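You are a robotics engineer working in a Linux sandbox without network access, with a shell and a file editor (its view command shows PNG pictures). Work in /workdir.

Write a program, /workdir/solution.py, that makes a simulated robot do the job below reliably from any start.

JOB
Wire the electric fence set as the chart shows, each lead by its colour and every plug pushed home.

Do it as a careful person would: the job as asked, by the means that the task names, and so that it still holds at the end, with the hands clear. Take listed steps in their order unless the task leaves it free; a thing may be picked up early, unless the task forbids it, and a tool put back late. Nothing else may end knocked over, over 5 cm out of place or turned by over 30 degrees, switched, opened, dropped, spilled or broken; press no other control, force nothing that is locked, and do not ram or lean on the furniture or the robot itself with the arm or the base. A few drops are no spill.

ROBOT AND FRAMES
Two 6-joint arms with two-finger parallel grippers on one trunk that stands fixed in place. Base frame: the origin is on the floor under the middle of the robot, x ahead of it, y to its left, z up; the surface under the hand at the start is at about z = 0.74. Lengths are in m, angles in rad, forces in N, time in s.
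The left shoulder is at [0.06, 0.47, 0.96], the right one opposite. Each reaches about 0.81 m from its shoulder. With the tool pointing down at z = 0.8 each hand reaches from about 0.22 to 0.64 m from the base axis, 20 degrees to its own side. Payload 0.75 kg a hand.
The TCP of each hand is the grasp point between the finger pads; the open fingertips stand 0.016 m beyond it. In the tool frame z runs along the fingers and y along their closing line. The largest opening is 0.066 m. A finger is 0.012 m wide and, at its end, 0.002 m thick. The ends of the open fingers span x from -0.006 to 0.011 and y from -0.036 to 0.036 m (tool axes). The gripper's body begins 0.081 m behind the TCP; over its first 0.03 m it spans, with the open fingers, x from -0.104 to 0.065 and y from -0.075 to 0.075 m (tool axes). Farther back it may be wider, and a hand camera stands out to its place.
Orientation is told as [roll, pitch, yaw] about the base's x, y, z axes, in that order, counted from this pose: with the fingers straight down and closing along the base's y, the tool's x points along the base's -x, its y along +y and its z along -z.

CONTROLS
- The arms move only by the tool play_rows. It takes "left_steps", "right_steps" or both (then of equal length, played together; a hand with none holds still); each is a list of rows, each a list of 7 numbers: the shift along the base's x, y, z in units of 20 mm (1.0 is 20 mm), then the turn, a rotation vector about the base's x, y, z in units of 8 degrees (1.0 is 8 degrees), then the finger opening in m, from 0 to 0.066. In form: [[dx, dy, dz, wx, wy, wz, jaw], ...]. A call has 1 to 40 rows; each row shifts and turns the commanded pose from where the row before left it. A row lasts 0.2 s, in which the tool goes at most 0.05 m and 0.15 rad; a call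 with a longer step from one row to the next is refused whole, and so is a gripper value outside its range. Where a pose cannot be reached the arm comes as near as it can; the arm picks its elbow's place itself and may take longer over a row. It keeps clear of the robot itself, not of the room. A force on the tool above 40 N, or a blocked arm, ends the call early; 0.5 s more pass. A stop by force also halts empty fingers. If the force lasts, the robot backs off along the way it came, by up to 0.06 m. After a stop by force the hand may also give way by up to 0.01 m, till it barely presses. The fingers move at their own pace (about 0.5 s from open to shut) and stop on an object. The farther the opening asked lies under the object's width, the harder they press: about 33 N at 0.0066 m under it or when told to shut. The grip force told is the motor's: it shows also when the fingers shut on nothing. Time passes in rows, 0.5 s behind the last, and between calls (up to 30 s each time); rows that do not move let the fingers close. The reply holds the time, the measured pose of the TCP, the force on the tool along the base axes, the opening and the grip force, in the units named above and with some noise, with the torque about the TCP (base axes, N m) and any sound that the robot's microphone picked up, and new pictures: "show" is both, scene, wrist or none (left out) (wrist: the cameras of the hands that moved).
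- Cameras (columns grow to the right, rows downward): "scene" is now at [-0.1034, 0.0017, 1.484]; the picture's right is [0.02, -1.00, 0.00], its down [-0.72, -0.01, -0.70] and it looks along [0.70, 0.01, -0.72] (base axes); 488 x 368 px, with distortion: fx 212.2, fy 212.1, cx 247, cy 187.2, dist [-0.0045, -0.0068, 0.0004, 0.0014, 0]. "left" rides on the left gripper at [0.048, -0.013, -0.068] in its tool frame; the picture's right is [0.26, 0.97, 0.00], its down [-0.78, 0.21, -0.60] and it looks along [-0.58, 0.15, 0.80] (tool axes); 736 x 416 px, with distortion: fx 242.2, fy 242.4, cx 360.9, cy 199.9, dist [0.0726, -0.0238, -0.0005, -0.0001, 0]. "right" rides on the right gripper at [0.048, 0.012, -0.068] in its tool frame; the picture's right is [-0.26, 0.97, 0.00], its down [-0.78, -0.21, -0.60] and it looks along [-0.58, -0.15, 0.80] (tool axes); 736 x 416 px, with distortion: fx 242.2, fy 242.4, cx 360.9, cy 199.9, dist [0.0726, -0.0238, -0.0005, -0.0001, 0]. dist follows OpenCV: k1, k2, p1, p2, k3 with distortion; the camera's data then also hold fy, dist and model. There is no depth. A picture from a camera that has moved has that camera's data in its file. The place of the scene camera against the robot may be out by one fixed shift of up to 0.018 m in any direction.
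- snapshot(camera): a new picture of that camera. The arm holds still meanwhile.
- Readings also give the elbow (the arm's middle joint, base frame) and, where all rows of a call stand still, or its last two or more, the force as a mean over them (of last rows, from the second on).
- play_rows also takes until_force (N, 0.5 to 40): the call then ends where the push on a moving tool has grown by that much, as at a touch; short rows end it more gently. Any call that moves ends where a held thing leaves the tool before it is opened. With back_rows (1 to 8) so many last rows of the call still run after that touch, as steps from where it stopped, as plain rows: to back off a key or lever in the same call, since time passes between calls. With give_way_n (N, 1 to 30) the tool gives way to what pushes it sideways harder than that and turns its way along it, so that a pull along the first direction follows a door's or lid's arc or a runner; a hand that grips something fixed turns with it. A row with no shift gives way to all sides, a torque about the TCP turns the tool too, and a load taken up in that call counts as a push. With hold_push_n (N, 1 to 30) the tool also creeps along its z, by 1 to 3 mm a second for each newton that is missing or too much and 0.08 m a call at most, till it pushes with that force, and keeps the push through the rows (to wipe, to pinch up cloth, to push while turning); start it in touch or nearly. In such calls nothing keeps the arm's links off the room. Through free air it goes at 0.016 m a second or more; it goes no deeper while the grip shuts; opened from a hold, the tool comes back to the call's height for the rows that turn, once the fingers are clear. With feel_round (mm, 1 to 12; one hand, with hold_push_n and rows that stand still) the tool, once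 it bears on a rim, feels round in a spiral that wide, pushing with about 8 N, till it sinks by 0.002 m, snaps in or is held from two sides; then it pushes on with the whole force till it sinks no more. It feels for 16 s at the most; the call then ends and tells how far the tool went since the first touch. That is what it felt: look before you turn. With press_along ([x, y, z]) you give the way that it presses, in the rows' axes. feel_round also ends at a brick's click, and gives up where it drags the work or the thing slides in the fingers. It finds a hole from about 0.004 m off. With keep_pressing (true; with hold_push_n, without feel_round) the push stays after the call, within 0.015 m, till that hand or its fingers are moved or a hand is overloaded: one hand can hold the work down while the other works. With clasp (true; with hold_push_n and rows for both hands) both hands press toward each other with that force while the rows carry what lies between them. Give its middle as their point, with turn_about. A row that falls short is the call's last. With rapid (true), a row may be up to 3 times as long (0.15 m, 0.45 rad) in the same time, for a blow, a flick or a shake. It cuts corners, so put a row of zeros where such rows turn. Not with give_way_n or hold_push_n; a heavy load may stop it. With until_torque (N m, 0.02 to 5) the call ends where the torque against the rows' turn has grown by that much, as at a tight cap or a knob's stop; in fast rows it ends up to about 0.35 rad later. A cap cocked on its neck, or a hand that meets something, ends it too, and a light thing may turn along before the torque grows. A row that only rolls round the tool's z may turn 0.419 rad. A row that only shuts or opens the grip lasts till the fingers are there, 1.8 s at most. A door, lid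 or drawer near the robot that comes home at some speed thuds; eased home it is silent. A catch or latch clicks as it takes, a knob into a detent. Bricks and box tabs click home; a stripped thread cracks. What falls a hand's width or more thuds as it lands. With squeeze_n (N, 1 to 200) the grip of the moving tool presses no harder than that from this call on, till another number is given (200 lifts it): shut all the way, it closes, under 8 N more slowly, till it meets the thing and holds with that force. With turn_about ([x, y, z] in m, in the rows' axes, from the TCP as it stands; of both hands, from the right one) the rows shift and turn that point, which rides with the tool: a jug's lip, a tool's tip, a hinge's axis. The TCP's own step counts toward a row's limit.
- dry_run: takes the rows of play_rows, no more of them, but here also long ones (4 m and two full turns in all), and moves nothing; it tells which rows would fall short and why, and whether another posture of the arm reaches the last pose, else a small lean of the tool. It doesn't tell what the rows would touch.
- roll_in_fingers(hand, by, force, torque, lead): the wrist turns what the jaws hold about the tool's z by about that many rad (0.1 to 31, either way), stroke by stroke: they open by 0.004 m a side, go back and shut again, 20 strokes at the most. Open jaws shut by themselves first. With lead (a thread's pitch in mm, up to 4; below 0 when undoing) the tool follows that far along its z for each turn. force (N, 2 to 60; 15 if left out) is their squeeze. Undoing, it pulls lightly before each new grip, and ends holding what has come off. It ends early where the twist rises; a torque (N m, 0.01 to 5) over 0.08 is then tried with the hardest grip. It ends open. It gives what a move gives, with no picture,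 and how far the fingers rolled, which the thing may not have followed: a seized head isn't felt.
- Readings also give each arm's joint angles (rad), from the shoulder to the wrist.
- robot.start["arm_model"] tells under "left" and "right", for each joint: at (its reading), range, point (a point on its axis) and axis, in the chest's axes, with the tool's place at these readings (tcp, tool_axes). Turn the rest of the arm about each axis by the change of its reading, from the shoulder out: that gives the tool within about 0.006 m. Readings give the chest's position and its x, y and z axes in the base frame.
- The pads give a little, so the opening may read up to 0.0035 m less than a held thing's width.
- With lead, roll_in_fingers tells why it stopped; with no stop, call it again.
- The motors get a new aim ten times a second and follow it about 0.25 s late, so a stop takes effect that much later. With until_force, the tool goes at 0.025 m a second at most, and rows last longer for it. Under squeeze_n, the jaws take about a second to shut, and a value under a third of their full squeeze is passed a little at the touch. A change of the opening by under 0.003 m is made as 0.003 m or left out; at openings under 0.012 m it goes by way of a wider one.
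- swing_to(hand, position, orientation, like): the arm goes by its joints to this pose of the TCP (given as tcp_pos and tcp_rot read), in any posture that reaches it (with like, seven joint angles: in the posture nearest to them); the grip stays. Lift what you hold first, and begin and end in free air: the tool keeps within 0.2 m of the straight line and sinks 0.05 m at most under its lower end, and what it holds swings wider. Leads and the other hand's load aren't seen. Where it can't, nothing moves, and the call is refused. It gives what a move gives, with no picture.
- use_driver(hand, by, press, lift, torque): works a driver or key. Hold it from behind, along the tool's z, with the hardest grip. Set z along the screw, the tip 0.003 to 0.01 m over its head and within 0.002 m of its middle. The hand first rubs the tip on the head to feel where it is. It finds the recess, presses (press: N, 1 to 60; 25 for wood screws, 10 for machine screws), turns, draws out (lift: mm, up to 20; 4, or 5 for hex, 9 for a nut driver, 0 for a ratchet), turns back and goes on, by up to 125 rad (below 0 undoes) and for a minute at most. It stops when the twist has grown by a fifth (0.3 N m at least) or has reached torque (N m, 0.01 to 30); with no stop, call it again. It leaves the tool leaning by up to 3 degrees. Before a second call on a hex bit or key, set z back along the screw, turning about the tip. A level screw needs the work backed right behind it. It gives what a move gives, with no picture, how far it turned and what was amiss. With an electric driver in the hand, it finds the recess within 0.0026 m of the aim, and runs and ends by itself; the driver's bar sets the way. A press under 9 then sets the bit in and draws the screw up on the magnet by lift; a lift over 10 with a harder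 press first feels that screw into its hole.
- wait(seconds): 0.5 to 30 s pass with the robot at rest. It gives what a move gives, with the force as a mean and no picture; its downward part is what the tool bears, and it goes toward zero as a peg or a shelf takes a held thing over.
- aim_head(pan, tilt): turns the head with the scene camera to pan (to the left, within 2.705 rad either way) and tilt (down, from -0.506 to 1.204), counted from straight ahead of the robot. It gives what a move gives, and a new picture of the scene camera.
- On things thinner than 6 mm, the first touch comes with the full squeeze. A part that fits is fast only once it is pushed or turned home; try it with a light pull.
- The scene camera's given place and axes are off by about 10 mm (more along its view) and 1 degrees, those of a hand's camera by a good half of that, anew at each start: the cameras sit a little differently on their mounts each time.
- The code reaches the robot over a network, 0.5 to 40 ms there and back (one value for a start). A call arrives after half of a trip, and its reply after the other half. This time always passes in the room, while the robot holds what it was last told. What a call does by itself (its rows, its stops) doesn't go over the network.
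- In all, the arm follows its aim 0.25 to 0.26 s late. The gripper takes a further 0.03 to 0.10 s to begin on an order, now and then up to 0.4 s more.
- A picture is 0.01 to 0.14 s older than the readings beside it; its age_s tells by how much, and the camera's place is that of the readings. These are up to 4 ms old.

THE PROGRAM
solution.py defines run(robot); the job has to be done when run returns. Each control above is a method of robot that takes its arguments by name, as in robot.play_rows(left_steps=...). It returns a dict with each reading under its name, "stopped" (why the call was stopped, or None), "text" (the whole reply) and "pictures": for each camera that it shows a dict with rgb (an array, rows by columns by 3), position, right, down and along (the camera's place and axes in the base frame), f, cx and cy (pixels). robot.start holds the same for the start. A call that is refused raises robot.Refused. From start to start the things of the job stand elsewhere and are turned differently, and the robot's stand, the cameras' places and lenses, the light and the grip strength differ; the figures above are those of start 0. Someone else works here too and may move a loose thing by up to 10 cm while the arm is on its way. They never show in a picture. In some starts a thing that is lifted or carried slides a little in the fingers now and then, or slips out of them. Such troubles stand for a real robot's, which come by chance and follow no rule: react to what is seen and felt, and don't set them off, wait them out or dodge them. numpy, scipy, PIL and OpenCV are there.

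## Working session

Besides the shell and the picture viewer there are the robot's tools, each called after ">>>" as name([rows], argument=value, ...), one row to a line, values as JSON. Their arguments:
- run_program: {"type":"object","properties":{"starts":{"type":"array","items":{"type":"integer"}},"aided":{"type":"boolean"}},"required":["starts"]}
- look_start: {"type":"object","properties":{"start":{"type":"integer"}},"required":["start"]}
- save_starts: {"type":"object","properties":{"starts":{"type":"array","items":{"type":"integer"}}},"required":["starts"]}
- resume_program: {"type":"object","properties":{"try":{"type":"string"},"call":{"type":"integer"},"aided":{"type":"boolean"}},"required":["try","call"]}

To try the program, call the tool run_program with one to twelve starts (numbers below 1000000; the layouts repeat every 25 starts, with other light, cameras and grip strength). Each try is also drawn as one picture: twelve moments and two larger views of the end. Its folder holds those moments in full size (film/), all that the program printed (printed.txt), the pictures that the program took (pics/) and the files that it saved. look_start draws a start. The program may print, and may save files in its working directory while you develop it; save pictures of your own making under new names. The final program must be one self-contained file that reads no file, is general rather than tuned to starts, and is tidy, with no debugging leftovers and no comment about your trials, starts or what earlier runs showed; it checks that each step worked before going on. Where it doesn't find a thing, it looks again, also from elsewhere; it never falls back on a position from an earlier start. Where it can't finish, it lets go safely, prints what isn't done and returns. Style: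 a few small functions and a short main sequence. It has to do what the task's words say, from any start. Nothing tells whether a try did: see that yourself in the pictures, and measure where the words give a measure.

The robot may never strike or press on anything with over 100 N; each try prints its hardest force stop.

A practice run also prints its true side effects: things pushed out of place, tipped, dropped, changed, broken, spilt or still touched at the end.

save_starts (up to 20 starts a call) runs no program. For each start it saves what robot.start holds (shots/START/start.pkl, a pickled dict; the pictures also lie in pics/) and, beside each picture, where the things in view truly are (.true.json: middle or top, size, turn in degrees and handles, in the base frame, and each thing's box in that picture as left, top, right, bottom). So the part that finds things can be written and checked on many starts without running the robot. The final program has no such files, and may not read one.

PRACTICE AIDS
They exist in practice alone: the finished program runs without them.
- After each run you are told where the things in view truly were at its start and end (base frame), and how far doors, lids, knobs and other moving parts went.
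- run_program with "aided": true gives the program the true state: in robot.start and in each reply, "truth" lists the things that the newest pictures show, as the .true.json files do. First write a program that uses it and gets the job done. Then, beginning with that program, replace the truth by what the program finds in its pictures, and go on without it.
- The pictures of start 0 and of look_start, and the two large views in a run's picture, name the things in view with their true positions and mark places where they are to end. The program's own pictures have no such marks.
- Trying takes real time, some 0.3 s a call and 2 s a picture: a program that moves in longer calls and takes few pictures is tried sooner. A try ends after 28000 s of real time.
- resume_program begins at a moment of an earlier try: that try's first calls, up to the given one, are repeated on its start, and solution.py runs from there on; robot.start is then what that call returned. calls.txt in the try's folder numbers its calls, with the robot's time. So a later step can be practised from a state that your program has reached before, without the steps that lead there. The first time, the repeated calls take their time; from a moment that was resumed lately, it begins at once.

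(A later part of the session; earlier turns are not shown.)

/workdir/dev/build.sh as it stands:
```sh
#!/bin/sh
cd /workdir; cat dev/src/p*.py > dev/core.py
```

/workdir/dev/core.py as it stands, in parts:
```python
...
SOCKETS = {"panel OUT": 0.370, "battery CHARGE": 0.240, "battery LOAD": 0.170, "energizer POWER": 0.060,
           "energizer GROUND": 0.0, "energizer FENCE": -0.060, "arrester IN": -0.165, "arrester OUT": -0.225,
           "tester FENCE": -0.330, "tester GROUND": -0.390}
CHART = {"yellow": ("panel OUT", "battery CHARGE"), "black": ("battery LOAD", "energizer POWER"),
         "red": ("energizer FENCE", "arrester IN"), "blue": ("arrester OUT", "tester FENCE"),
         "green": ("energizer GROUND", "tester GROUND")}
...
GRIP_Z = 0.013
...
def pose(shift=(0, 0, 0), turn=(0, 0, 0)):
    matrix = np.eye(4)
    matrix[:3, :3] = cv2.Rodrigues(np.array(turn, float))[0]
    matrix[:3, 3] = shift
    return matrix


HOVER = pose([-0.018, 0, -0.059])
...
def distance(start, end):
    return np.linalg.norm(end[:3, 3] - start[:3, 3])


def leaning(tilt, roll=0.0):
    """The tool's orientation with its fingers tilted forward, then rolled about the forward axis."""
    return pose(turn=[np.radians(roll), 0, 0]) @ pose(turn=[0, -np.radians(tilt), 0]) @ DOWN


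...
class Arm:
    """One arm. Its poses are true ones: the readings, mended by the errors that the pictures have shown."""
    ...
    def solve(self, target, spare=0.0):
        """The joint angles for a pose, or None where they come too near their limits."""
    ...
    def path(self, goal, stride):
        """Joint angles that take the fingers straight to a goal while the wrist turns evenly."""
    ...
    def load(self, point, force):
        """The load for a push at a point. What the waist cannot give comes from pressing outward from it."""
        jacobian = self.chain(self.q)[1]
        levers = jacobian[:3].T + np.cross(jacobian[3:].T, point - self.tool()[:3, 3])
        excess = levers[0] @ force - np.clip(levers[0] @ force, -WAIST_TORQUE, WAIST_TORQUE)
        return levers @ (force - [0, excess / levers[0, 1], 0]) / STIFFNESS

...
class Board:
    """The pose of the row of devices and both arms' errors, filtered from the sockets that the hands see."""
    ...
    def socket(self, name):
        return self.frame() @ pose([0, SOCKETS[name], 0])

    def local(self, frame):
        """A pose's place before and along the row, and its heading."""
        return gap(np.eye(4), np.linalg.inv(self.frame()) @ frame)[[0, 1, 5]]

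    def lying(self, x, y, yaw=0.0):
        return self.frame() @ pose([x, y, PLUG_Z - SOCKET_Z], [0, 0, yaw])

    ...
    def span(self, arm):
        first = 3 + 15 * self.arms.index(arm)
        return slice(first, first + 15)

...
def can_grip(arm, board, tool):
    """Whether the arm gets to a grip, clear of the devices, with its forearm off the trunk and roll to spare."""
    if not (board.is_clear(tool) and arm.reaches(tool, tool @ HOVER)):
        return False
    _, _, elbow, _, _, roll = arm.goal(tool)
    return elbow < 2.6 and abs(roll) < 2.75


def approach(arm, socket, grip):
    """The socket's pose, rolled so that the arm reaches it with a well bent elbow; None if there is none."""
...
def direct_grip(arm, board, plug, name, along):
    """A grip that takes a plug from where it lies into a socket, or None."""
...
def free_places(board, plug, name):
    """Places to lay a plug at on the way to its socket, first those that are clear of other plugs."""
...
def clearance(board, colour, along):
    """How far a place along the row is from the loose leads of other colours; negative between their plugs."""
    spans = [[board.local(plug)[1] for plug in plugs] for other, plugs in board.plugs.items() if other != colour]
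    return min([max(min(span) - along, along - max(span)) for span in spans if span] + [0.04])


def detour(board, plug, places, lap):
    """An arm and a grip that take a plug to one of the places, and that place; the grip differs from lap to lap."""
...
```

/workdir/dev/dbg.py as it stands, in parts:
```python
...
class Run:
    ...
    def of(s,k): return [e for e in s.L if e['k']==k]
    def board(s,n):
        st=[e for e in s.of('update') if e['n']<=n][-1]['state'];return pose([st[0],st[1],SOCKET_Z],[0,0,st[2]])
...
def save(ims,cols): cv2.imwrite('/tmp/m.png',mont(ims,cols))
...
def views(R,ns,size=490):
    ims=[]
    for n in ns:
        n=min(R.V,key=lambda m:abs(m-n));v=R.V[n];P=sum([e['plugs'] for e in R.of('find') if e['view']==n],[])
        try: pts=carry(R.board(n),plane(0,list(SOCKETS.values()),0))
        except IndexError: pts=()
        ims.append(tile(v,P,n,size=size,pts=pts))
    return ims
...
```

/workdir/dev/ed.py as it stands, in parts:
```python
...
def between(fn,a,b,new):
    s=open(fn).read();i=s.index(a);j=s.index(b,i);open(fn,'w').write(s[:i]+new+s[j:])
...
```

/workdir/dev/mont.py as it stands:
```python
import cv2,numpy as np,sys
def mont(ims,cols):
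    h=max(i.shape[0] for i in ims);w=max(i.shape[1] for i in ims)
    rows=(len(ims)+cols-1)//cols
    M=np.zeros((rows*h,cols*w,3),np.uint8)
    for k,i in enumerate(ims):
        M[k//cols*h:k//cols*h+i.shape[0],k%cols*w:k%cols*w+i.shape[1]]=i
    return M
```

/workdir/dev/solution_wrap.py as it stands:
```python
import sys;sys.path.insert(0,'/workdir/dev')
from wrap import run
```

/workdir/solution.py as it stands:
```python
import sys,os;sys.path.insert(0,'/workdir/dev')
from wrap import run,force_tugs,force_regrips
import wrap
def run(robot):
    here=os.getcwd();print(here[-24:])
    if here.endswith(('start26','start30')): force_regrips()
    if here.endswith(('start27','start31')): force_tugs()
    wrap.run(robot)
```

```bash
cd /workdir/dev; python3 - <<'E'
from dbg import *
S=pickle.load(open('survey.pkl','rb'))
seen={}
for k,(b,P) in S.items():
    n=int(k.split('start')[1])%25
    if n in seen: continue
    seen[n]=(k,b,P)
for n in sorted(seen):
    k,b,P=seen[n]
    s='%2d f%.3f y%+.2f '%(n,b[0],b[1])
    for c in CHART:
        s+=' %s'%c[:3]+' '.join('(%d,%d)'%(round((p[0,3]-b[0])*100),round((p[1,3]-b[1])*100)) for p in sorted(P[c],key=lambda p:-p[1,3]))
    print(s)
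print([n for n in range(25) if n not in seen])
E
```

```text
 0 f0.497 y-0.08  yel(-16,11) (-15,2) bla(-20,31) (-17,22) red(-12,-6) (-4,-16) blu(-6,-2) (-6,-12) gre(-7,14) (-12,-23)
 1 f0.546 y+0.01  yel(-6,21) (-7,11) bla(-18,24) (-14,16) red(-13,-15) blu(-7,-1) (-7,-11) gre(-5,7) (-10,-30)
 2 f0.546 y-0.10  yel(-11,22) (-9,13) bla(-9,40) (-7,31) red(-13,-7) (-14,-17) blu(-9,1) (-7,-8) gre(-9,9) (-10,-27)
 3 f0.545 y+0.06  yel(-11,22) (-7,13) bla(-14,35) (-20,27) red(-15,-9) (-13,-17) blu(-7,-4) (-6,-13) gre(-9,6) (-7,-31)
 4 f0.546 y+0.06  yel(-12,11) (-13,1) bla(-8,28) (-6,19) red(-15,-14) (-20,-23) blu(-6,1) (-6,-8) gre(-6,7) (-8,-30)
 5 f0.548 y+0.01  yel(-11,17) (-14,8) bla(-17,25) (-18,16) red(-7,-7) (-13,-13) blu(-8,0) (-6,-10) gre(-13,3) (-11,-34)
 7 f0.538 y+0.11  yel(-10,19) (-15,11) (-14,10) bla(-7,35) (-5,25) red(-10,-6) (-12,-15) blu(-7,-2) (-6,-11) gre(-5,-32)
 8 f0.546 y-0.04  yel(-15,12) (-16,2) bla(-14,28) (-15,19) red(-9,-8) (-8,-18) blu(-7,-3) (-6,-12) gre(-11,8) (-11,-29)
10 f0.498 y-0.04  yel(-9,22) (-8,12) bla(-5,41) (-5,32) red(-15,-9) (-10,-16) blu(-11,-3) (-6,-11) gre(-12,6) (-11,-31)
13 f0.550 y+0.01  yel(-13,9) (-17,1) bla(-6,33) (-6,24) red(-10,-9) (-10,-18) blu(-7,-3) (-8,-12) gre(-8,2) (-5,-35)
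14 f0.546 y-0.05  yel(-7,18) (-10,10) bla(-7,40) (-9,31) red(-18,-10) (-21,-16) blu(-15,0) (-10,-8) gre(-12,14) (-13,-23)
15 f0.495 y+0.12  yel(-10,17) (-9,17) (-15,9) (-13,8) bla(-6,38) (-11,30) red(-7,-18) (-8,-27) blu(-6,0) (-10,-9) gre(-8,3) (-12,-34)
16 f0.486 y+0.06  yel(-12,10) (-13,0) bla(-15,23) (-13,14) red(-10,-19) (-13,-28) blu(-10,-4) (-12,-14) gre(-8,5) (-8,-32)
17 f0.549 y-0.04  yel(-11,19) (-15,10) bla(-16,34) (-21,26) red(-10,-17) (-7,-26) blu(-7,-2) (-7,-11) gre(-17,2) (-6,-33)
18 f0.443 y+0.01  yel(-10,21) (-11,11) bla(-13,33) (-8,25) red(-9,-18) (-11,-28) blu(-8,-3) (-6,-13) gre(-6,1) (-8,-36)
19 f0.495 y+0.06  yel(-16,11) bla(-7,36) (-11,27) red(-11,-6) (-10,-15) blu(-11,-2) (-11,-10) gre(-5,8) (-6,-29)
20 f0.543 y-0.09  yel(-10,18) (-14,9) bla(-16,37) (-14,28) red(-13,-17) (-15,-26) blu(-9,-1) (-6,-9) gre(-10,4) (-12,-33)
21 f0.495 y+0.01  yel(-8,18) (-13,9) bla(-6,36) (-8,27) red(-13,-14) (-14,-22) blu(-14,0) (-10,-8) gre(-11,14) (-8,-23)
22 f0.542 y+0.01  yel(-6,18) (-7,8) bla(-8,34) (-9,25) red(-8,-16) (-7,-26) blu(-7,-3) (-11,-11) gre(-17,15) (-5,-20)
23 f0.547 y+0.01  yel(-10,11) (-14,2) bla(-12,32) (-8,23) red(-15,-10) (-14,-18) blu(-7,-9) (-6,-18) gre(-6,2) (-7,-35)
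24 f0.546 y-0.09  yel(-11,22) (-13,12) bla(-10,36) (-9,26) red(-13,-7) (-11,-16) blu(-12,-2) (-7,-10) gre(-9,2) (-9,-35)
[6, 9, 11, 12]
```

```bash
cd /workdir; for d in runs/02[5-9]_*; do n=${d##*start}; printf "%s L%d troubles=%d t=%s\n" ${d##*/} $((n%25)) $(grep -c "lead:" $d/log.txt) $(tail -1 $d/log.txt | cut -d' ' -f1); done | sort -t L -k2 -n | awk '{a[$2]=a[$2] " " $1 ":" substr($3,10)} END{for(k in a) print k, a[k]}' | sed 's/_start/_/g' | sort -t L -k2 -n
```

```text
L0  025_25:0
L1  027_51:2 029_26:1
L2  027_52:0 029_27:4
L3  025_28:2
L4  028_29:2
L5  027_55:0 029_30:7
L6  029_31:6
L7  026_32:1
L8  025_33:1 026_58:1 027_83:30 028_108:3 028_133:2 028_158:8
L10  026_35:2 027_60:1
L13  026_38:1 027_63:0
L14  025_14:2 026_39:3 027_64:1 028_114:2 028_89:2 029_139:2 029_164:3
L15  025_15:3 026_40:1 027_65:0
L16  025_16:0
L17  025_17:2 026_42:1
L18  026_43:42 027_68:7 027_93:4 028_118:11 029_143:27
L19  025_19:1
L20  026_45:0
L21  025_21:6 026_46:2 027_71:32 028_121:4 028_146:2 028_96:5 029_171:2 029_196:5
L22  025_22:0 028_47:29 028_72:29 029_122:0 029_147:0 029_97:0
L23  025_23:2 026_48:3
L24  025_24:3 026_49:4 027_74:0
```

```bash
cd /workdir; for d in 027_start68 027_start93 028_start118; do echo == $d; awk '/ black \(/{f=1} / red \(/{f=0} f' runs/$d/log.txt | cut -c1-110 | head -42; done
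```

```text
== 027_start68
221|363 black (-126 340 23) (-104 280 -51)
black lead: the plug is not where it was
227|386 black (-126 340 23) (-105 280 -49)
black lead: the plug is not where it was
233|408 black (-125 341 23) (-105 280 -48)
233|408   TUG (-105 280 -48) lap 0
black lead: the fingers did not close on the plug
254|440 black (-125 340 23) (-105 279 -14)
black lead: the plug is not where it was
264|461 black (-125 340 23) (-105 278 -9)
274|479   grasp l (-105 279 -11) t30 w12.6 dz6.0
296|510    UNSOUND battery LOAD [3.1 2.7 19.4] 29
320|546   grasp AGAIN w11.9 dz1.0
341|576    UNSOUND battery LOAD [8.3 -1.5 14.6] 31
364|610   grasp AGAIN w11.9 dz2.3
401|661    battery LOAD [-1.1 -0.3 15.9] 30 r0 touch 2:2.2 2:2.1 [0.2 -1.7]
414|682    stuck bore [-0.5 -0.5] 4:1.5 6:1.5 7:2.4 8:3.1 9:3.8 | 6:5.1 8:7.4 0:6.9 [-0.8 0.5] F19
419|688   grasp AGAIN w11.9 dz0.1
422|690    OK  6:6.9 8:8.3 0:8.2 [-0.6 0.6] F20
428|701 black (-139 310 61)
438|719   grasp l (-139 309 62) t30 w11.9 dz2.5
473|763    energizer POWER [-6.7 0.1 14.6] 31 r0 touch 2:-0.1 2:0.3 [-1.1 -0.0]
486|782    OK bore [-0.2 -0.2] 4:1.5 6:2.9 7:3.1 8:4.0 | 6:4.2 8:4.0 10:5.4 12:6.8 14:9.1 0:8.9 [0.5 -0.9] F27
== 027_start93
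181|308 black (-117 342 33) (-79 271 -38)
181|308   DETOUR l grip [-6 0 15] [ 20. -15.  -3.] to (-100 190 0)
191|324    *  assed its limit at 40 N 
black lead: stopped in row 4 (left hand): the force on the tool passed its limit at 40 N (the readings are fro
197|335 black (-116 341 35) (-76 259 -43)
207|357   grasp l (-78 260 -44) t30 w11.8 dz2.5
236|402    UNSOUND battery LOAD [10.5 -1.9 17.6] 31
266|449   grasp AGAIN w12.2 dz-0.3
black lead: a cord holds the hand back
292|494 black (-110 286 50) (-120 234 -41)
292|494   TUG (-120 234 -41) lap 0
303|510   grasp cord w2.3 dz0.0
309|518   tug done
320|533 black (-135 260 -43) (-120 285 30)
320|533   DETOUR l grip [-6 0 13] [  0. -15.   0.] to (-100 188 -0)
330|549   grasp l (-137 261 -42) t15 w12.2 dz2.4
351|580 black (-113 244 70) (-94 192 -15)
361|596   grasp l (-95 192 -17) t30 w11.8 dz3.1
396|642    battery LOAD [-7.7 -0.5 13.8] 32 r0 touch 2:4.9 2:5.3 [-0.3 -0.1]
408|659    OK bore [0.3 0.6] 4:1.5 6:2.6 7:4.0 | 6:4.2 8:5.2 10:6.4 12:7.7 0:7.2 [0.4 -0.5] F23
414|668 black (-91 214 58)
424|684   grasp l (-91 215 58) t30 w12.2 dz0.6
456|725    energizer POWER [-3.8 -0.2 12.4] 28 r0 touch 2:0.7 2:0.4 [-0.4 -1.4]
470|745    OK bore [0.9 -2.3] 4:1.8 6:1.6 7:3.8 | 6:4.4 8:5.1 10:6.0 12:9.5 0:10.0 [1.1 -0.2] F29
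== 028_start118
209|346 black (-124 341 39) (-79 267 -36)
209|346   DETOUR l grip [-6 0 15] [ 20. -15.  -3.] to (-100 189 0)
black lead: something is in the way of the fingers
225|371 black (-78 269 -39) (-123 341 42)
225|371   DETOUR l grip [-6 0 15] [ 20. -15.  -3.] to (-100 190 0)
black lead: something is in the way of the fingers
241|396 black (-118 341 68) (-78 268 -39)
241|396   TUG (-78 268 -39) lap 0
252|412   grasp cord w2.9 dz0.4
black lead: a cord holds the hand back
262|426 black (-89 277 -51) (-100 333 39)
272|448   grasp l (-90 277 -51) t30 w12.2 dz-0.3
319|515    battery LOAD [-10.6 -0.8 9.6] 42 r0 touch 2:0.4 2:0.4 [-2.0 -0.6]
333|538    stuck bore [-0.1 1.2] 4:1.0 6:1.1 7:1.7 8:2.9 9:4.1 | 6:5.2 8:5.2 10:5.3 12:5.6 14:5.7 0:5.3 [0.4 -
338|543   grasp AGAIN w11.9 dz0.5
346|551    stuck  6:7.4 8:7.7 10:8.0 12:9.1 14:8.7 16:8.8 18:8.9 0:9.0 [-0.1 0.7] F29
351|556   grasp AGAIN w11.9 dz-0.2
355|560    OK  6:7.0 8:7.5 10:8.5 0:8.4 [0.8 -0.5] F21
361|571 black (-68 202 -62)
372|594   grasp l (-68 200 -63) t30 w11.9 dz-1.5
397|629    UNSOUND energizer POWER [-14.3 -0.5 8.2] 30
black lead: the plug would not go in
428|685 black (-71 211 -70) (-106 199 -118)
black lead: the plug is not where it was
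436|709 black (-71 211 -69) (-106 199 -117)
436|709   TUG (-71 211 -69) lap 0
black lead: no free stretch of the cord is in reach
440|715 black (-71 211 -67)
black lead: the plug is not where it was
448|740 black (-71 211 -69)
460|764   grasp l (-74 213 -62) t30 w16.9 dz1.4
485|801    UNSOUND energizer POWER [-13.6 -0.0 8.5] 39
black lead: the plug would not go in
516|856 black (-92 230 -30)
516|856   TUG (-92 230 -30) lap 1
black lead: no free stretch of the cord is in reach
520|862 black (-91 232 -30)
520|862   DETOUR l grip [-6 0 13] [  3. -15.  25.] to (-100 94 -0)
531|876   grasp l (-92 232 -30) t15 w11.9 dz-0.1
552|906 black (-98 93 8)
562|920   grasp l (-99 93 7) t30 w11.9 dz0.1
592|958    energizer POWER [-10.9 -0.6 13.2] 32 r0 touch 2:1.8 2:1.4 [-0.8 -1.2]
```

```bash
cd /workdir; python3 -c "
import sys;sys.path.insert(0,'dev')
from dbg import *
ims=[]
for r,ns in (('027_start68',[221,224,428]),('027_start93',[181,292,414]),('028_start118',[209,262,361]),('026_start43',[215,260,400])):
    ims+=views(Run(r),ns,480)
save(ims,3)"
```

```text
(no output)
```

View /tmp/m.png

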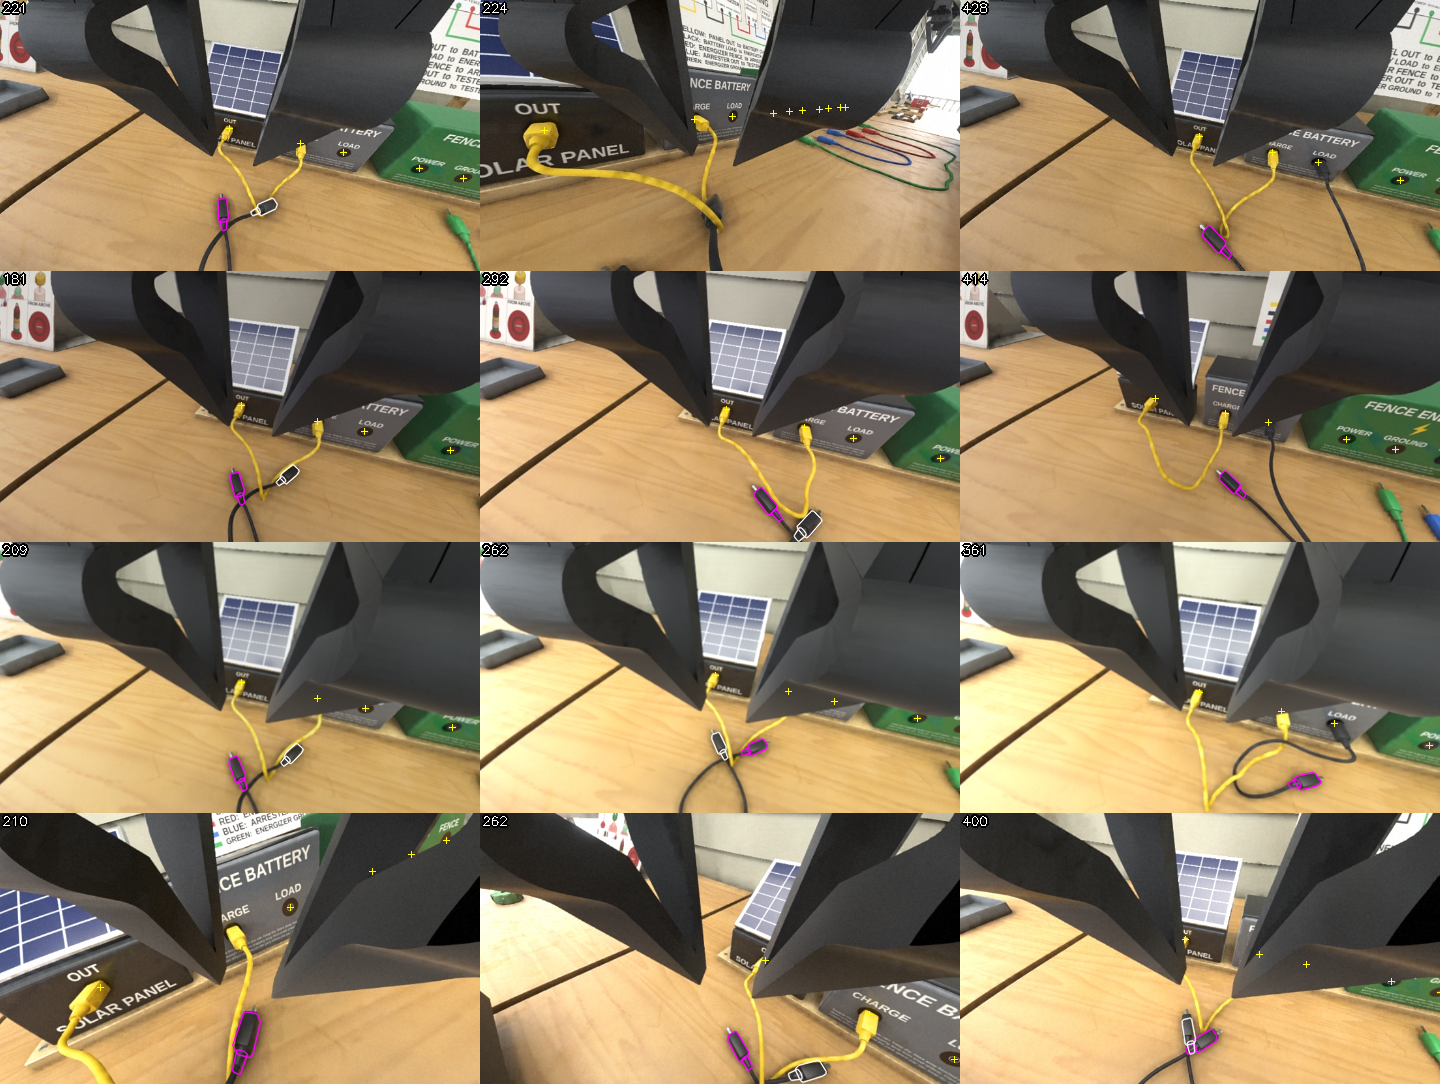

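```bash
cd /workdir; cat dev/tplan.py | head -30; grep -n "green" -A1 runs/029_start27/log.txt | cut -c1-110 | tail -42
```

```text
from dbg import *
import time
class Rb: start=pickle.load(open('/workdir/shots/3/start.pkl','rb'))
arms=[Arm(Rb,'left'),Arm(Rb,'right')]
for place in ([.545,.06],[.445,-.09]):
  b=Board(arms,place);b.wired={'arrester OUT'}
  for y in (-.05,-.2,-.33):
    for x in (-.028,-.045,-.07,-.12,-.2):
        row=''
        for yaw in range(-180,180,30):
            P=b.lying(x,y,np.radians(yaw));t=time.time()
            if direct_grip(b,P,'tester FENCE',-.003): row+='   D'
            else:
                try: a,g,pl=detour(b,P,'tester FENCE',-.003);row+='%4.0f'%np.degrees(b.local(pl)[2])
                except Trouble: row+='   -'
        print(place,y,x,row,'%.1fs'%(time.time()-t))
--
105:1060|1578 green (-107 -391 -4)
106-1060|1578   DETOUR r grip [-6 0 13] [  0. -15.   0.] to (-110 -390 0)
--
108:1079|1601 green (-109 -392 -5)
109-1079|1601   DETOUR r grip [-6 0 13] [  0. -15.   0.] to (-110 -390 0)
--
111:1098|1625 green (-109 -392 -6)
112-1098|1625   DETOUR r grip [-6 0 13] [  0. -15.   0.] to (-110 -390 0)
--
114:1117|1649 green (-111 -392 -5)
115-1117|1649   DETOUR r grip [-6 0 13] [  0. -15.   0.] to (-110 -390 0)
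--
117:1136|1672 green (-107 -393 -7)
118-1136|1672   DETOUR r grip [-6 0 13] [  0. -15.   0.] to (-110 -390 -0)
--
120:1155|1696 green (-110 -392 -6)
121-1155|1696   TUG (-110 -392 -6) lap 0
--
124:1175|1722 green (-126 -413 0)
125-1175|1722   DETOUR r grip [-6 0 13] [  0. -15.   0.] to (-110 -390 -0)
--
127:1201|1756 green (-106 -391 1)
128-1201|1756   DETOUR r grip [-6 0 13] [  0. -15.   0.] to (-110 -390 -0)
--
130:1219|1778 green (-107 -393 -2)
131-1219|1778   DETOUR r grip [-6 0 13] [  0. -15.   0.] to (-110 -390 -0)
--
133:1237|1802 green (-109 -392 -1)
134-1237|1802   DETOUR r grip [-6 0 13] [  0. -15.   0.] to (-110 -390 -0)
--
136:1255|1826 green (-110 -393 -1)
137-1255|1826   DETOUR r grip [-6 0 13] [  0. -15.   0.] to (-110 -390 -0)
--
139:1273|1851 green (-109 -391 -1)
140-1273|1851   DETOUR r grip [-6 0 13] [  0. -15.   0.] to (-110 -390 -0)
--
142:1292|1877 green (-108 -393 -3)
143-1292|1877   TUG (-108 -393 -3) lap 1
--
146:1315|1911 green (-88 -394 -27)
147-1325|1928   grasp r (-88 -395 -28) t30 w11.9 dz2.6
```

```bash
cd /workdir; for d in runs/02[5-9]_*; do awk -v d=${d##*/} '/grasp [lr] /{pk=$4" "$5" "$6} /UNSOUND|FORCED/{if(ag) print d, "pick",pk, "AGAIN ->", $0; u=1; ag=0; last=$0; next} /grasp AGAIN/{if(u){ag=1; u=0}; next} /touch/{if(ag) print d,"pick",pk,"AGAIN -> fine", $2,$3,$4,$5,$6,$7; ag=0;u=0} /lead:/{if(ag||u) print d,"pick",pk,(ag?"AGAIN ->":"->"),$0; ag=0;u=0}' $d/log.txt; done | sed 's/ [0-9]*|[0-9]* */ /' | cut -c1-130
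```

```text
025_start15 pick (-104 -68 -2) AGAIN -> UNSOUND energizer FENCE [12.1 -1.0 15.4] 30
025_start15 pick (-104 -68 -2) AGAIN -> fine energizer FENCE [-0.9 -1.0 11.5] 31
025_start17 pick (-149 112 -65) -> yellow lead: a cord holds the hand back
025_start17 pick (-147 96 -107) AGAIN -> fine panel OUT [-11.3 0.5 12.3] 41
025_start21 pick (-110 -95 -82) AGAIN -> UNSOUND tester GROUND [6.8 1.8 2.0] 10
025_start21 pick (-110 -95 -82) -> green lead: the plug would not go in
025_start21 pick (-111 -77 -56) AGAIN -> fine tester GROUND [-6.7 0.8 10.8] 30
025_start21 pick (-111 -77 -56) -> green lead: the plug would not go in
025_start24 pick (-113 217 -10) AGAIN -> UNSOUND battery CHARGE [-2.3 -0.9 15.7] 22
025_start24 pick (-113 217 -10) AGAIN -> fine battery CHARGE [-4.6 -0.6 15.0] 31
026_start46 pick (-89 276 -20) -> black lead: the plug would not go in
026_start49 pick (-96 230 -53) AGAIN -> black lead: a cord holds the hand back
026_start58 pick (-131 285 55) AGAIN -> fine energizer POWER [-10.4 -0.1 10.6] 39
027_start51 pick (-132 -159 -43) AGAIN -> UNSOUND arrester IN [-11.9 -0.4 11.4] 44
027_start51 pick (-132 -159 -43) AGAIN -> fine arrester IN [-9.3 0.1 12.4] 31
027_start51 pick (-132 -160 -36) AGAIN -> fine arrester IN [-0.8 0.3 14.2] 30
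027_start60 pick (-40 315 -11) AGAIN -> fine battery LOAD [-5.7 -2.0 10.6] 37
027_start64 pick (-124 -19 96) AGAIN -> UNSOUND tester FENCE [-19.6 -0.1 3.7] 41
027_start64 pick (-124 -19 96) AGAIN -> blue lead: the plug would not go in
027_start64 pick (-110 -377 -54) AGAIN -> fine tester GROUND [-1.6 1.1 12.9] 32
027_start68 pick (-105 279 -11) AGAIN -> UNSOUND battery LOAD [8.3 -1.5 14.6] 31
027_start68 pick (-105 279 -11) AGAIN -> fine battery LOAD [-1.1 -0.3 15.9] 30
027_start68 pick (-97 -278 -8) AGAIN -> UNSOUND tester FENCE [9.0 -1.5 16.4] 31
027_start68 pick (-97 -278 -8) -> blue lead: stopped in row 1 (right hand): the force on the tool passed its limit at 40 N (the re
027_start74 pick (-99 -343 -3) AGAIN -> fine tester GROUND [-3.2 0.3 16.2] 31
027_start93 pick (-78 260 -44) AGAIN -> black lead: a cord holds the hand back
028_start114 pick (-73 183 -18) -> yellow lead: a cord holds the hand back
028_start114 pick (-65 174 -34) -> yellow lead: the plug would not go in
028_start118 pick (-68 200 -63) -> black lead: the plug would not go in
028_start118 pick (-74 213 -62) -> black lead: the plug would not go in
028_start47 pick (-33 -107 25) AGAIN -> UNSOUND tester GROUND [-9.6 0.3 11.2] 45
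028_start47 pick (-33 -107 25) -> green lead: the plug would not go in
028_start47 pick (-64 -82 -13) -> green lead: the plug would not go in
028_start72 pick (-35 -117 21) AGAIN -> fine tester GROUND [-10.8 0.9 9.3] 42
028_start72 pick (-61 -118 29) -> green lead: the plug would not go in
029_start143 pick (-117 293 93) -> black lead: the fingers did not close on the plug
029_start143 pick (-101 81 4) AGAIN -> UNSOUND energizer POWER [-12.8 -0.8 6.4] 6
029_start143 pick (-101 81 4) -> black lead: something is in the way of the fingers
029_start143 pick (-86 90 12) AGAIN -> fine energizer POWER [-9.2 -0.6 8.4] 29
029_start171 pick (-126 -392 -63) AGAIN -> fine tester GROUND [-5.5 1.0 12.2] 32
029_start26 pick (-59 202 -3) AGAIN -> fine battery CHARGE [-10.0 -1.0 10.3] 42
029_start26 pick (-132 130 -49) AGAIN -> UNSOUND panel OUT [-7.2 -1.1 10.1] 52
029_start26 pick (-132 130 -49) -> yellow lead: the fingers did not close on the plug
029_start26 pick (-134 171 37) AGAIN -> fine battery LOAD [-5.3 -0.3 12.8] 30
029_start26 pick (-149 284 62) AGAIN -> fine energizer POWER [-6.1 -0.6 11.9] 30
029_start26 pick (-171 -68 14) AGAIN -> fine energizer FENCE [-9.8 0.5 12.7] 32
029_start26 pick (-131 -160 -43) AGAIN -> fine arrester IN [-8.8 0.5 13.6] 32
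029_start26 pick (-73 -110 -5) AGAIN -> UNSOUND arrester OUT [-12.2 0.7 8.1] 44
029_start26 pick (-73 -110 -5) AGAIN -> fine arrester OUT [-7.6 0.6 12.3] 32
029_start26 pick (-112 -92 45) AGAIN -> UNSOUND tester FENCE [-13.4 0.6 4.9] 51
029_start26 pick (-112 -92 45) AGAIN -> fine tester FENCE [-4.8 0.7 8.9] 39
029_start26 pick (-92 -304 6) AGAIN -> fine tester GROUND [-8.6 0.5 14.2] 33
029_start26 pick (-105 9 -16) AGAIN -> fine energizer GROUND [-5.7 -0.1 14.9] 31
029_start30 pick (-111 168 -20) AGAIN -> fine battery CHARGE [-8.3 -0.6 12.2] 30
029_start30 pick (-167 108 -63) AGAIN -> fine panel OUT [-2.2 -0.9 13.3] 30
029_start30 pick (-174 160 -3) AGAIN -> fine battery LOAD [-4.9 -0.8 13.4] 30
029_start30 pick (-143 284 58) AGAIN -> fine energizer POWER [-3.9 -0.7 13.5] 30
029_start30 pick (-66 -73 -39) AGAIN -> fine energizer FENCE [-4.7 0.4 13.3] 31
029_start30 pick (-115 -163 -42) AGAIN -> fine arrester IN [-10.6 0.7 12.2] 33
029_start30 pick (-63 -100 3) AGAIN -> fine arrester OUT [-4.1 1.9 10.7] 32
029_start30 pick (-101 -82 43) AGAIN -> UNSOUND tester FENCE [-12.5 0.5 5.0] 50
029_start30 pick (-101 -82 43) AGAIN -> UNSOUND tester FENCE [-11.3 1.1 4.5] 44
029_start30 pick (-101 -82 43) -> blue lead: the plug would not go in
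029_start30 pick (-111 -294 -61) AGAIN -> UNSOUND tester FENCE [-2.6 2.2 7.6] 19
029_start30 pick (-111 -294 -61) AGAIN -> UNSOUND tester FENCE [-7.6 1.0 11.4] 62
029_start30 pick (-111 -294 -61) AGAIN -> blue lead: the plug would not go in
029_start30 pick (-137 -297 -81) AGAIN -> UNSOUND tester FENCE [-10.8 0.9 6.1] 19
029_start30 pick (-137 -297 -81) AGAIN -> fine tester FENCE [-7.9 1.2 6.1] 42
029_start30 pick (-127 31 3) AGAIN -> fine energizer GROUND [-8.4 -0.7 12.7] 30
029_start30 pick (-110 -340 5) AGAIN -> fine tester GROUND [-3.5 0.4 14.4] 30
```

```bash
cd /workdir/dev; cat > tfree.py <<'E'
from dbg import *
import time
R=Run('029_start27')
class Rb: start=R.start
arms=[Arm(Rb,'left'),Arm(Rb,'right')]
st=R.of('update')[-1]['state']
b=Board(arms,st[:2]);b.state=st
for a in arms:a.error=st[b.span(a)]
print(st[:3],arms[1].error*1e3)
a=arms[1]
for x in (-.07,-.09,-.11,-.13,-.15):
  for tilt in (25,30,35):
    g=pose([-.006,0,GRIP_Z])@leaning(tilt);P=b.lying(x,-.39,0)
    q=a.solve(P@g,-1);q2=a.solve(P@g@HOVER,-1)
    print(x,tilt,np.round(q,2).tolist(),np.round(q2,2).tolist(),can_grip(a,b,P@g),approach(a,b.socket('tester GROUND'),g) is not None)
E
python3 tfree.py
```

```text
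[ 0.5 -0.1 -0. ] [-20.4  -4.7   7.4   3.6  29.9 -24.8   2.3  -1.8  -1.2   0.1  -0.7  -1.5  -2.9  -5.3  -0.8]
-0.07 25 [-0.03, 0.44, 2.22, 0.19, 0.02, -0.2] [-0.03, 0.23, 2.25, 0.04, 0.2, -0.05] False True
-0.07 30 [-0.03, 0.44, 2.28, 3.01, 0.07, -3.02] [-0.03, 0.22, 2.33, 0.17, 0.05, -0.17] False True
-0.07 35 [-0.03, 0.45, 2.33, 3.07, 0.22, -3.08] [-0.03, 0.21, 2.4, 2.93, 0.05, -2.93] False True
-0.09 25 [-0.03, 0.41, 2.3, 1.19, -0.02, -1.2] [-0.03, 0.19, 2.32, 0.05, 0.17, -0.06] False True
-0.09 30 [-0.03, 0.41, 2.35, 3.04, 0.11, -3.05] [-0.03, 0.17, 2.4, 0.29, 0.02, -0.3] False True
-0.09 35 [-0.03, 0.43, 2.4, 3.08, 0.27, -3.09] [-0.04, 0.17, 2.48, 2.97, 0.08, -2.98] False True
-0.11 25 [-0.03, 0.38, 2.37, 2.86, 0.01, -2.87] [-0.03, 0.14, 2.39, 0.07, 0.14, -0.08] False True
-0.11 30 [-0.03, 0.38, 2.43, 3.06, 0.16, -3.07] [-0.04, 0.13, 2.47, 0.68, -0.0, -0.69] False True
-0.11 35 [-0.04, 0.4, 2.47, 3.08, 0.31, -3.1] [-0.04, 0.13, 2.55, 2.99, 0.11, -3.01] False True
-0.13 25 [-0.04, 0.35, 2.45, 2.99, 0.05, -3.0] [-0.04, 0.1, 2.47, 0.09, 0.12, -0.1] False True
-0.13 30 [-0.04, 0.36, 2.5, 3.07, 0.21, -3.08] [-0.04, 0.08, 2.55, 1.93, -0.01, -1.94] False True
-0.13 35 [-0.04, 0.38, 2.55, 3.08, 0.36, -3.1] [-0.04, 0.09, 2.62, 3.0, 0.14, -3.02] False True
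-0.15 25 [-0.04, 0.32, 2.52, 3.03, 0.1, -3.05] [-0.04, 0.05, 2.54, 0.11, 0.09, -0.13] False True
-0.15 30 [-0.04, 0.34, 2.57, 3.07, 0.25, -3.09] [-0.04, 0.04, 2.62, 2.57, 0.01, -2.59] False True
-0.15 35 [-0.04, 0.37, 2.62, 3.08, 0.42, -3.11] [-0.05, 0.04, 2.69, 3.01, 0.17, -3.03] False True
```

```bash
cd /workdir; for d in 025_start21 026_start46 028_start121 028_start146 028_start96 029_start171 029_start196; do echo "== $d"; grep -E "lead:|TUG|^[0-9|]* (green|red|blue) \(" runs/$d/log.txt | sed 's/^[0-9|]* *//' | cut -c1-60 | tr '\n' ';' ; echo; done
```

```text
== 025_start21
black lead: the plug is not where it was;black lead: the plug is not where it was;TUG (-132 316 48);red (-136 -213 -8) (-124 -139 -10);red (-116 -191 -40);blue (-133 5 20) (-100 -84 15);blue (-151 -70 70);green (-70 -127 55) (-164 239 70);green (-168 242 17);green (-120 -10 -63);green (-108 -86 -75);green lead: something is in the way of the fingers;green (-107 -84 -74);green lead: something is in the way of the fingers;green (-105 -82 -73);TUG (-105 -82 -73);green (-125 -7 -70);green (-104 -86 -84);green lead: the plug would not go in;green (-111 -67 -53);green lead: the plug would not go in;green (-118 -73 -58);TUG (-118 -73 -58);green (-123 -69 -41);
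== 026_start46
black lead: the plug is not where it was;black lead: the plug would not go in;TUG (-82 277 25);red (-135 -213 -8) (-124 -139 -9);red (-115 -190 -39);blue (-101 -84 17) (-133 5 20);blue (-94 -48 60);green (-27 -129 43) (-172 292 73);green (-94 -82 16) (-169 272 71);green (-162 238 72);green (-102 -9 -20);
== 028_start121
black lead: the plug is not where it was;black lead: the plug is not where it was;TUG (-82 272 4) lap 0;black lead: a pose is out of reach;red (-124 -139 -11) (-132 -194 4);red lead: stopped in row 5 (right hand): the held thing left;red (-132 -192 9) (-114 -148 -17);red (-104 -188 -33);blue (-101 -83 16) (-133 5 20);blue (-161 -80 74);green (-94 -183 36) (-103 237 48);green (-93 -183 32);
== 028_start146
black lead: the plug is not where it was;black lead: the plug is not where it was;TUG (-54 280 -26) lap 0;red (-124 -139 -11) (-129 -178 14);red (-106 -187 -29);blue (-101 -83 16) (-133 4 19);blue (-157 -77 70);green (-50 -143 2) (-102 141 -79);green (-59 -122 26);
== 028_start96
black lead: the plug is not where it was;black lead: stopped in row 4 (left hand): the force on the t;TUG (-71 280 -13) lap 0;red (-124 -139 -11) (-133 -200 4);red (-111 -186 -29);blue (-100 -83 19) (-133 5 20);blue (-159 -77 72);green (-97 133 -33) (-31 -156 19);green lead: a cord holds the hand back;green (-87 140 -33) (-32 -151 -2);green lead: something is in the way of the fingers;green (-81 148 -20) (-33 -151 -2);TUG (-81 148 -20) lap 0;green (-121 156 -29) (-32 -151 -2);green (-37 -136 10);green lead: something is in the way of the fingers;green (-49 -114 26);
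== 029_start171
black lead: something is in the way of the fingers;red (-124 -229 12) (-126 -142 5);red (-99 -211 -46);blue (-101 -83 16) (-133 4 19);blue (-98 -40 66);green (-92 -351 -120) (-93 79 45);green lead: something is in the way of the fingers;green (-92 -352 -120) (-86 71 52);green (-92 -351 -121);green (-125 -389 -67);
== 029_start196
red (-123 -231 18) (-126 -143 11);red (-85 -261 -21);blue (-101 -84 20) (-133 5 20);blue (-144 -81 65);green (-69 -338 -103) (-111 43 36);green (-69 -338 -102);green lead: the plug is not where it was;green (-69 -338 -102);green lead: the plug is not where it was;green (-69 -339 -102);TUG (-69 -339 -102) lap 0;green (-56 -278 -67);green lead: something is in the way of the fingers;green (-59 -275 -73);green lead: something is in the way of the fingers;green (-59 -275 -72);TUG (-59 -275 -72) lap 1;green lead: a cord holds the hand back;green (-83 -221 -80);
```

```bash
cd /workdir/dev; cat ed.py; python3 - <<'E'
from ed import *
between(p5,'def free_places(','def clearance(','''def free_places(board, plug, name):
    """Places to lay a plug at on the way to its socket, first those with a direct grip and clear of other plugs."""
    _, y, yaw = board.local(plug)
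    others = [other @ pose([back, 0, 0]) for plugs in board.plugs.values() for other in plugs if other is not plug
              for back in (0, -0.04)]

    def drawbacks(place):
        return (all(direct_grip(arm, board, place, name, -0.006) is None for arm in board.arms),
                any(distance(place, other) < 0.035 for other in others))

    choices = itertools.product((0, 0.4 * yaw, 0.7 * yaw, 0.4, -0.4), (0, 0.2, 0.4, 0.6, 0.8))
    return sorted([board.lying(-0.11, SOCKETS[name] + rest * (y - SOCKETS[name]), turn) for turn, rest in choices],
                  key=drawbacks)


''')
E
sh build.sh; grep -n "def free_places" -A18 core.py
cat > tfree.py <<'E'
from dbg import *
import time
R=Run('029_start27')
class Rb: start=R.start
arms=[Arm(Rb,'left'),Arm(Rb,'right')]
for place in ([.545,-.09],[.545,.11],[.445,.01],[.445,-.09],[.495,.12]):
  b=Board(arms,place)
  for name,(x,y,yaw) in (('tester GROUND',(-.11,-.39,0)),('tester GROUND',(-.1,-.3,-1.2)),('panel OUT',(-.11,.37,0)),('panel OUT',(-.12,.12,-.8)),('battery LOAD',(-.08,.25,-.7)),('energizer POWER',(-.1,.2,2.4)),('arrester IN',(-.03,-.1,.3))):
    P=b.lying(x,y,yaw);t=time.time();pl=free_places(b,P,name);t=time.time()-t
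    D=lambda p:any(direct_grip(a,b,p,name,-.006) is not None for a in arms)
    try: a,g,p=detour(b,P,pl,0);s='%s %s %s'%(a.side,b.local(p)*[1e3,1e3,57.3],D(p))
    except Trouble as e: s=str(e)
    print(place,name,(x,y,yaw),'direct',D(P),'|',s,'%.1fs'%t)
E
python3 tfree.py
```

```text
def sub(fn,a,b,cnt=1):
    s=open(fn).read();assert s.count(a)>=1,(fn,a);open(fn,'w').write(s.replace(a,b) if cnt==0 else s.replace(a,b,cnt))
def between(fn,a,b,new):
    s=open(fn).read();i=s.index(a);j=s.index(b,i);open(fn,'w').write(s[:i]+new+s[j:])
p1,p2,p3,p4,p5=['/workdir/dev/src/'+n for n in ('p1_geometry.py','p2_vision.py','p3_arm.py','p4_board.py','p5_job.py')]
656:def free_places(board, plug, name):
657-    """Places to lay a plug at on the way to its socket, first those with a direct grip and clear of other plugs."""
658-    _, y, yaw = board.local(plug)
659-    others = [other @ pose([back, 0, 0]) for plugs in board.plugs.values() for other in plugs if other is not plug
660-              for back in (0, -0.04)]
661-
662-    def drawbacks(place):
663-        return (all(direct_grip(arm, board, place, name, -0.006) is None for arm in board.arms),
664-                any(distance(place, other) < 0.035 for other in others))
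665-
666-    choices = itertools.product((0, 0.4 * yaw, 0.7 * yaw, 0.4, -0.4), (0, 0.2, 0.4, 0.6, 0.8))
667-    return sorted([board.lying(-0.11, SOCKETS[name] + rest * (y - SOCKETS[name]), turn) for turn, rest in choices],
668-                  key=drawbacks)
669-
670-
671-def clearance(board, colour, along):
672-    """How far a place along the row is from the loose leads of other colours; negative between their plugs."""
673-    spans = [[board.local(plug)[1] for plug in plugs] for other, plugs in board.plugs.items() if other != colour]
674-    return min([max(min(span) - along, along - max(span)) for span in spans if span] + [0.04])
[0.545, -0.09] tester GROUND (-0.11, -0.39, 0) direct False | right [-110.  -390.    22.9] True 1.8s
[0.545, -0.09] tester GROUND (-0.1, -0.3, -1.2) direct True | right [-110.  -390.   -27.5] True 2.2s
[0.545, -0.09] panel OUT (-0.11, 0.37, 0) direct True | left [-110.  370.    0.] True 1.2s
[0.545, -0.09] panel OUT (-0.12, 0.12, -0.8) direct True | left [-110.  370.    0.] True 1.2s
[0.545, -0.09] battery LOAD (-0.08, 0.25, -0.7) direct True | left [-110.  170.    0.] True 1.2s
[0.545, -0.09] energizer POWER (-0.1, 0.2, 2.4) direct False | left [-110.  172.    0.] True 1.9s
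[0.545, -0.09] arrester IN (-0.03, -0.1, 0.3) direct True | right [-110. -165.    0.] True 2.2s
[0.545, 0.11] tester GROUND (-0.11, -0.39, 0) direct True | right [-110. -390.    0.] True 2.2s
[0.545, 0.11] tester GROUND (-0.1, -0.3, -1.2) direct True | right [-110. -390.    0.] True 2.2s
[0.545, 0.11] panel OUT (-0.11, 0.37, 0) direct False | left [-110.   370.    22.9] True 1.3s
[0.545, 0.11] panel OUT (-0.12, 0.12, -0.8) direct True | left [-110.  270.    0.] True 1.3s
[0.545, 0.11] battery LOAD (-0.08, 0.25, -0.7) direct True | left [-110.  170.    0.] True 1.4s
[0.545, 0.11] energizer POWER (-0.1, 0.2, 2.4) direct False | left [-110.   60.    0.] True 1.0s
[0.545, 0.11] arrester IN (-0.03, -0.1, 0.3) direct True | left [-110. -165.    0.] True 2.5s
[0.445, 0.01] tester GROUND (-0.11, -0.39, 0) direct False | right [-110.  -390.   -22.9] True 1.9s
[0.445, 0.01] tester GROUND (-0.1, -0.3, -1.2) direct True | right [-110. -354.    0.] True 2.2s
[0.445, 0.01] panel OUT (-0.11, 0.37, 0) direct False | left [-110.   370.    22.9] True 1.7s
[0.445, 0.01] panel OUT (-0.12, 0.12, -0.8) direct False | left [-110.  320.    0.] True 1.5s
[0.445, 0.01] battery LOAD (-0.08, 0.25, -0.7) direct False | left [-110.  170.    0.] True 1.2s
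[0.445, 0.01] energizer POWER (-0.1, 0.2, 2.4) direct False | left [-110.   60.    0.] True 1.0s
[0.445, 0.01] arrester IN (-0.03, -0.1, 0.3) direct True | right [-110. -165.    0.] True 2.3s
[0.445, -0.09] tester GROUND (-0.11, -0.39, 0) direct False | right [-110. -390.    0.] False 1.5s
[0.445, -0.09] tester GROUND (-0.1, -0.3, -1.2) direct True | right [-110.  -318.   -27.5] True 1.9s
[0.445, -0.09] panel OUT (-0.11, 0.37, 0) direct True | left [-110.  370.    0.] True 1.2s
[0.445, -0.09] panel OUT (-0.12, 0.12, -0.8) direct True | left [-110.  370.    0.] True 1.2s
[0.445, -0.09] battery LOAD (-0.08, 0.25, -0.7) direct False | left [-110.  170.    0.] True 0.9s
[0.445, -0.09] energizer POWER (-0.1, 0.2, 2.4) direct False | left [-110.   88.    0.] True 1.5s
[0.445, -0.09] arrester IN (-0.03, -0.1, 0.3) direct True | right [-110. -165.    0.] True 2.2s
[0.495, 0.12] tester GROUND (-0.11, -0.39, 0) direct True | right [-110. -390.    0.] True 2.1s
[0.495, 0.12] tester GROUND (-0.1, -0.3, -1.2) direct True | right [-110. -390.    0.] True 2.2s
[0.495, 0.12] panel OUT (-0.11, 0.37, 0) direct False | left [-110.   370.    22.9] True 1.5s
[0.495, 0.12] panel OUT (-0.12, 0.12, -0.8) direct False | left [-110.  270.    0.] True 1.4s
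[0.495, 0.12] battery LOAD (-0.08, 0.25, -0.7) direct True | left [-110.  170.    0.] True 1.3s
[0.495, 0.12] energizer POWER (-0.1, 0.2, 2.4) direct False | left [-110.   60.    0.] True 1.0s
[0.495, 0.12] arrester IN (-0.03, -0.1, 0.3) direct True | left [-110. -165.    0.] True 1.6s
```

```bash
cd /workdir/dev; cat > tfree2.py <<'E'
from dbg import *
R=Run('029_start27')
class Rb: start=R.start
arms=[Arm(Rb,'left'),Arm(Rb,'right')]
for place in ([.545,-.09],[.495,-.09],[.445,-.09],[.445,-.05],[.445,.01]):
  b=Board(arms,place)
  print(place,[''.join('D' if any(direct_grip(a,b,b.lying(x,-.39,t),'tester GROUND',-.006) is not None for a in arms) else '.' for t in np.arange(-1,1.01,.1)) for x in (-.09,-.11)])
for place in ([.545,.12],[.495,.12],[.445,.12],[.445,.06],[.445,.01]):
  b=Board(arms,place)
  print(place,[''.join('D' if any(direct_grip(a,b,b.lying(x,.37,t),'panel OUT',-.006) is not None for a in arms) else '.' for t in np.arange(-1,1.01,.1)) for x in (-.09,-.11)])
E
python3 tfree2.py
```

```text
[0.545, -0.09] ['DDDDDDDDD...DDDDDDDDD', 'DDDDDDDD....DDDDDDDDD']
[0.495, -0.09] ['DDDDDDDD....DDDDDDDDD', 'DDDDDDDDD...DDDDDDDDD']
[0.445, -0.09] ['DDDDDD.........DDDDDD', 'DDD...............DDD']
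[0.445, -0.05] ['DDDDDDD.........DDDDD', 'DDDD...............DD']
[0.445, 0.01] ['DDDDDDDDDDD.....DDDDD', 'DDDDDDDD...........DD']
[0.545, 0.12] ['DDDDDDDDD....DDDDDDDD', 'DDDDDDDDD....DDDDDDDD']
[0.495, 0.12] ['DDDDDDDDD....DDDDDDDD', 'DDDDDDDDDD...DDDDDDDD']
[0.445, 0.12] ['DDDDDDD.........DDDDD', 'DDDD...............DD']
[0.445, 0.06] ['DDDDD........DDDDDDDD', 'DD..............DDDDD']
[0.445, 0.01] ['DDDDD.....DDDDDDDDDDD', 'DD...........DDDDDDDD']
```

```bash
cd /workdir/dev; python3 - <<'E'
from ed import *
between(p5,'    choices = itertools.product((0, 0.4 * yaw','def clearance(','''    alongs = SOCKETS[name] + np.array([0, 0.2, 0.4, 0.6, 0.8]) * (y - SOCKETS[name])
    choices = itertools.product((0, 0.4 * yaw, 0.7 * yaw, 0.5, -0.5), alongs, (-0.11, -0.09))
    return sorted([board.lying(back, along, turn) for turn, along, back in choices], key=drawbacks)


''')
E
sh build.sh; python3 tfree.py | awk '{print}' | grep -E "0.445|0.545, -0.09"; awk 'length>120' core.py; cp solution_wrap.py ../solution.py; cp -r src src_030
```

```text
[0.545, -0.09] tester GROUND (-0.11, -0.39, 0) direct False | right [-110.  -390.    28.6] True 3.6s
[0.545, -0.09] tester GROUND (-0.1, -0.3, -1.2) direct True | right [-110.  -390.   -27.5] True 4.4s
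[0.545, -0.09] panel OUT (-0.11, 0.37, 0) direct True | left [-110.  370.    0.] True 2.5s
[0.545, -0.09] panel OUT (-0.12, 0.12, -0.8) direct True | left [-110.  370.    0.] True 2.4s
[0.545, -0.09] battery LOAD (-0.08, 0.25, -0.7) direct True | left [-110.  170.    0.] True 2.4s
[0.545, -0.09] energizer POWER (-0.1, 0.2, 2.4) direct False | left [-110.  172.    0.] True 3.4s
[0.545, -0.09] arrester IN (-0.03, -0.1, 0.3) direct True | right [-110. -165.    0.] True 4.4s
[0.445, 0.01] tester GROUND (-0.11, -0.39, 0) direct False | right [ -90. -390.    0.] True 4.7s
[0.445, 0.01] tester GROUND (-0.1, -0.3, -1.2) direct True | right [ -90. -390.    0.] True 4.8s
[0.445, 0.01] panel OUT (-0.11, 0.37, 0) direct False | left [-90. 370.   0.] True 3.5s
[0.445, 0.01] panel OUT (-0.12, 0.12, -0.8) direct False | left [-90. 370.   0.] True 3.1s
[0.445, 0.01] battery LOAD (-0.08, 0.25, -0.7) direct False | left [-110.  170.    0.] True 2.6s
[0.445, 0.01] energizer POWER (-0.1, 0.2, 2.4) direct False | left [-110.   60.    0.] True 1.9s
[0.445, 0.01] arrester IN (-0.03, -0.1, 0.3) direct True | right [-110. -165.    0.] True 5.1s
[0.445, -0.09] tester GROUND (-0.11, -0.39, 0) direct False | right [-110. -390.    0.] False 3.8s
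[0.445, -0.09] tester GROUND (-0.1, -0.3, -1.2) direct True | right [ -90.  -354.   -27.5] True 4.5s
[0.445, -0.09] panel OUT (-0.11, 0.37, 0) direct True | left [-110.  370.    0.] True 2.7s
[0.445, -0.09] panel OUT (-0.12, 0.12, -0.8) direct True | left [-110.  370.    0.] True 2.6s
[0.445, -0.09] battery LOAD (-0.08, 0.25, -0.7) direct False | left [-110.  170.    0.] True 2.1s
[0.445, -0.09] energizer POWER (-0.1, 0.2, 2.4) direct False | left [-110.   88.    0.] True 3.0s
[0.445, -0.09] arrester IN (-0.03, -0.1, 0.3) direct True | right [-110. -165.    0.] True 5.0s
```

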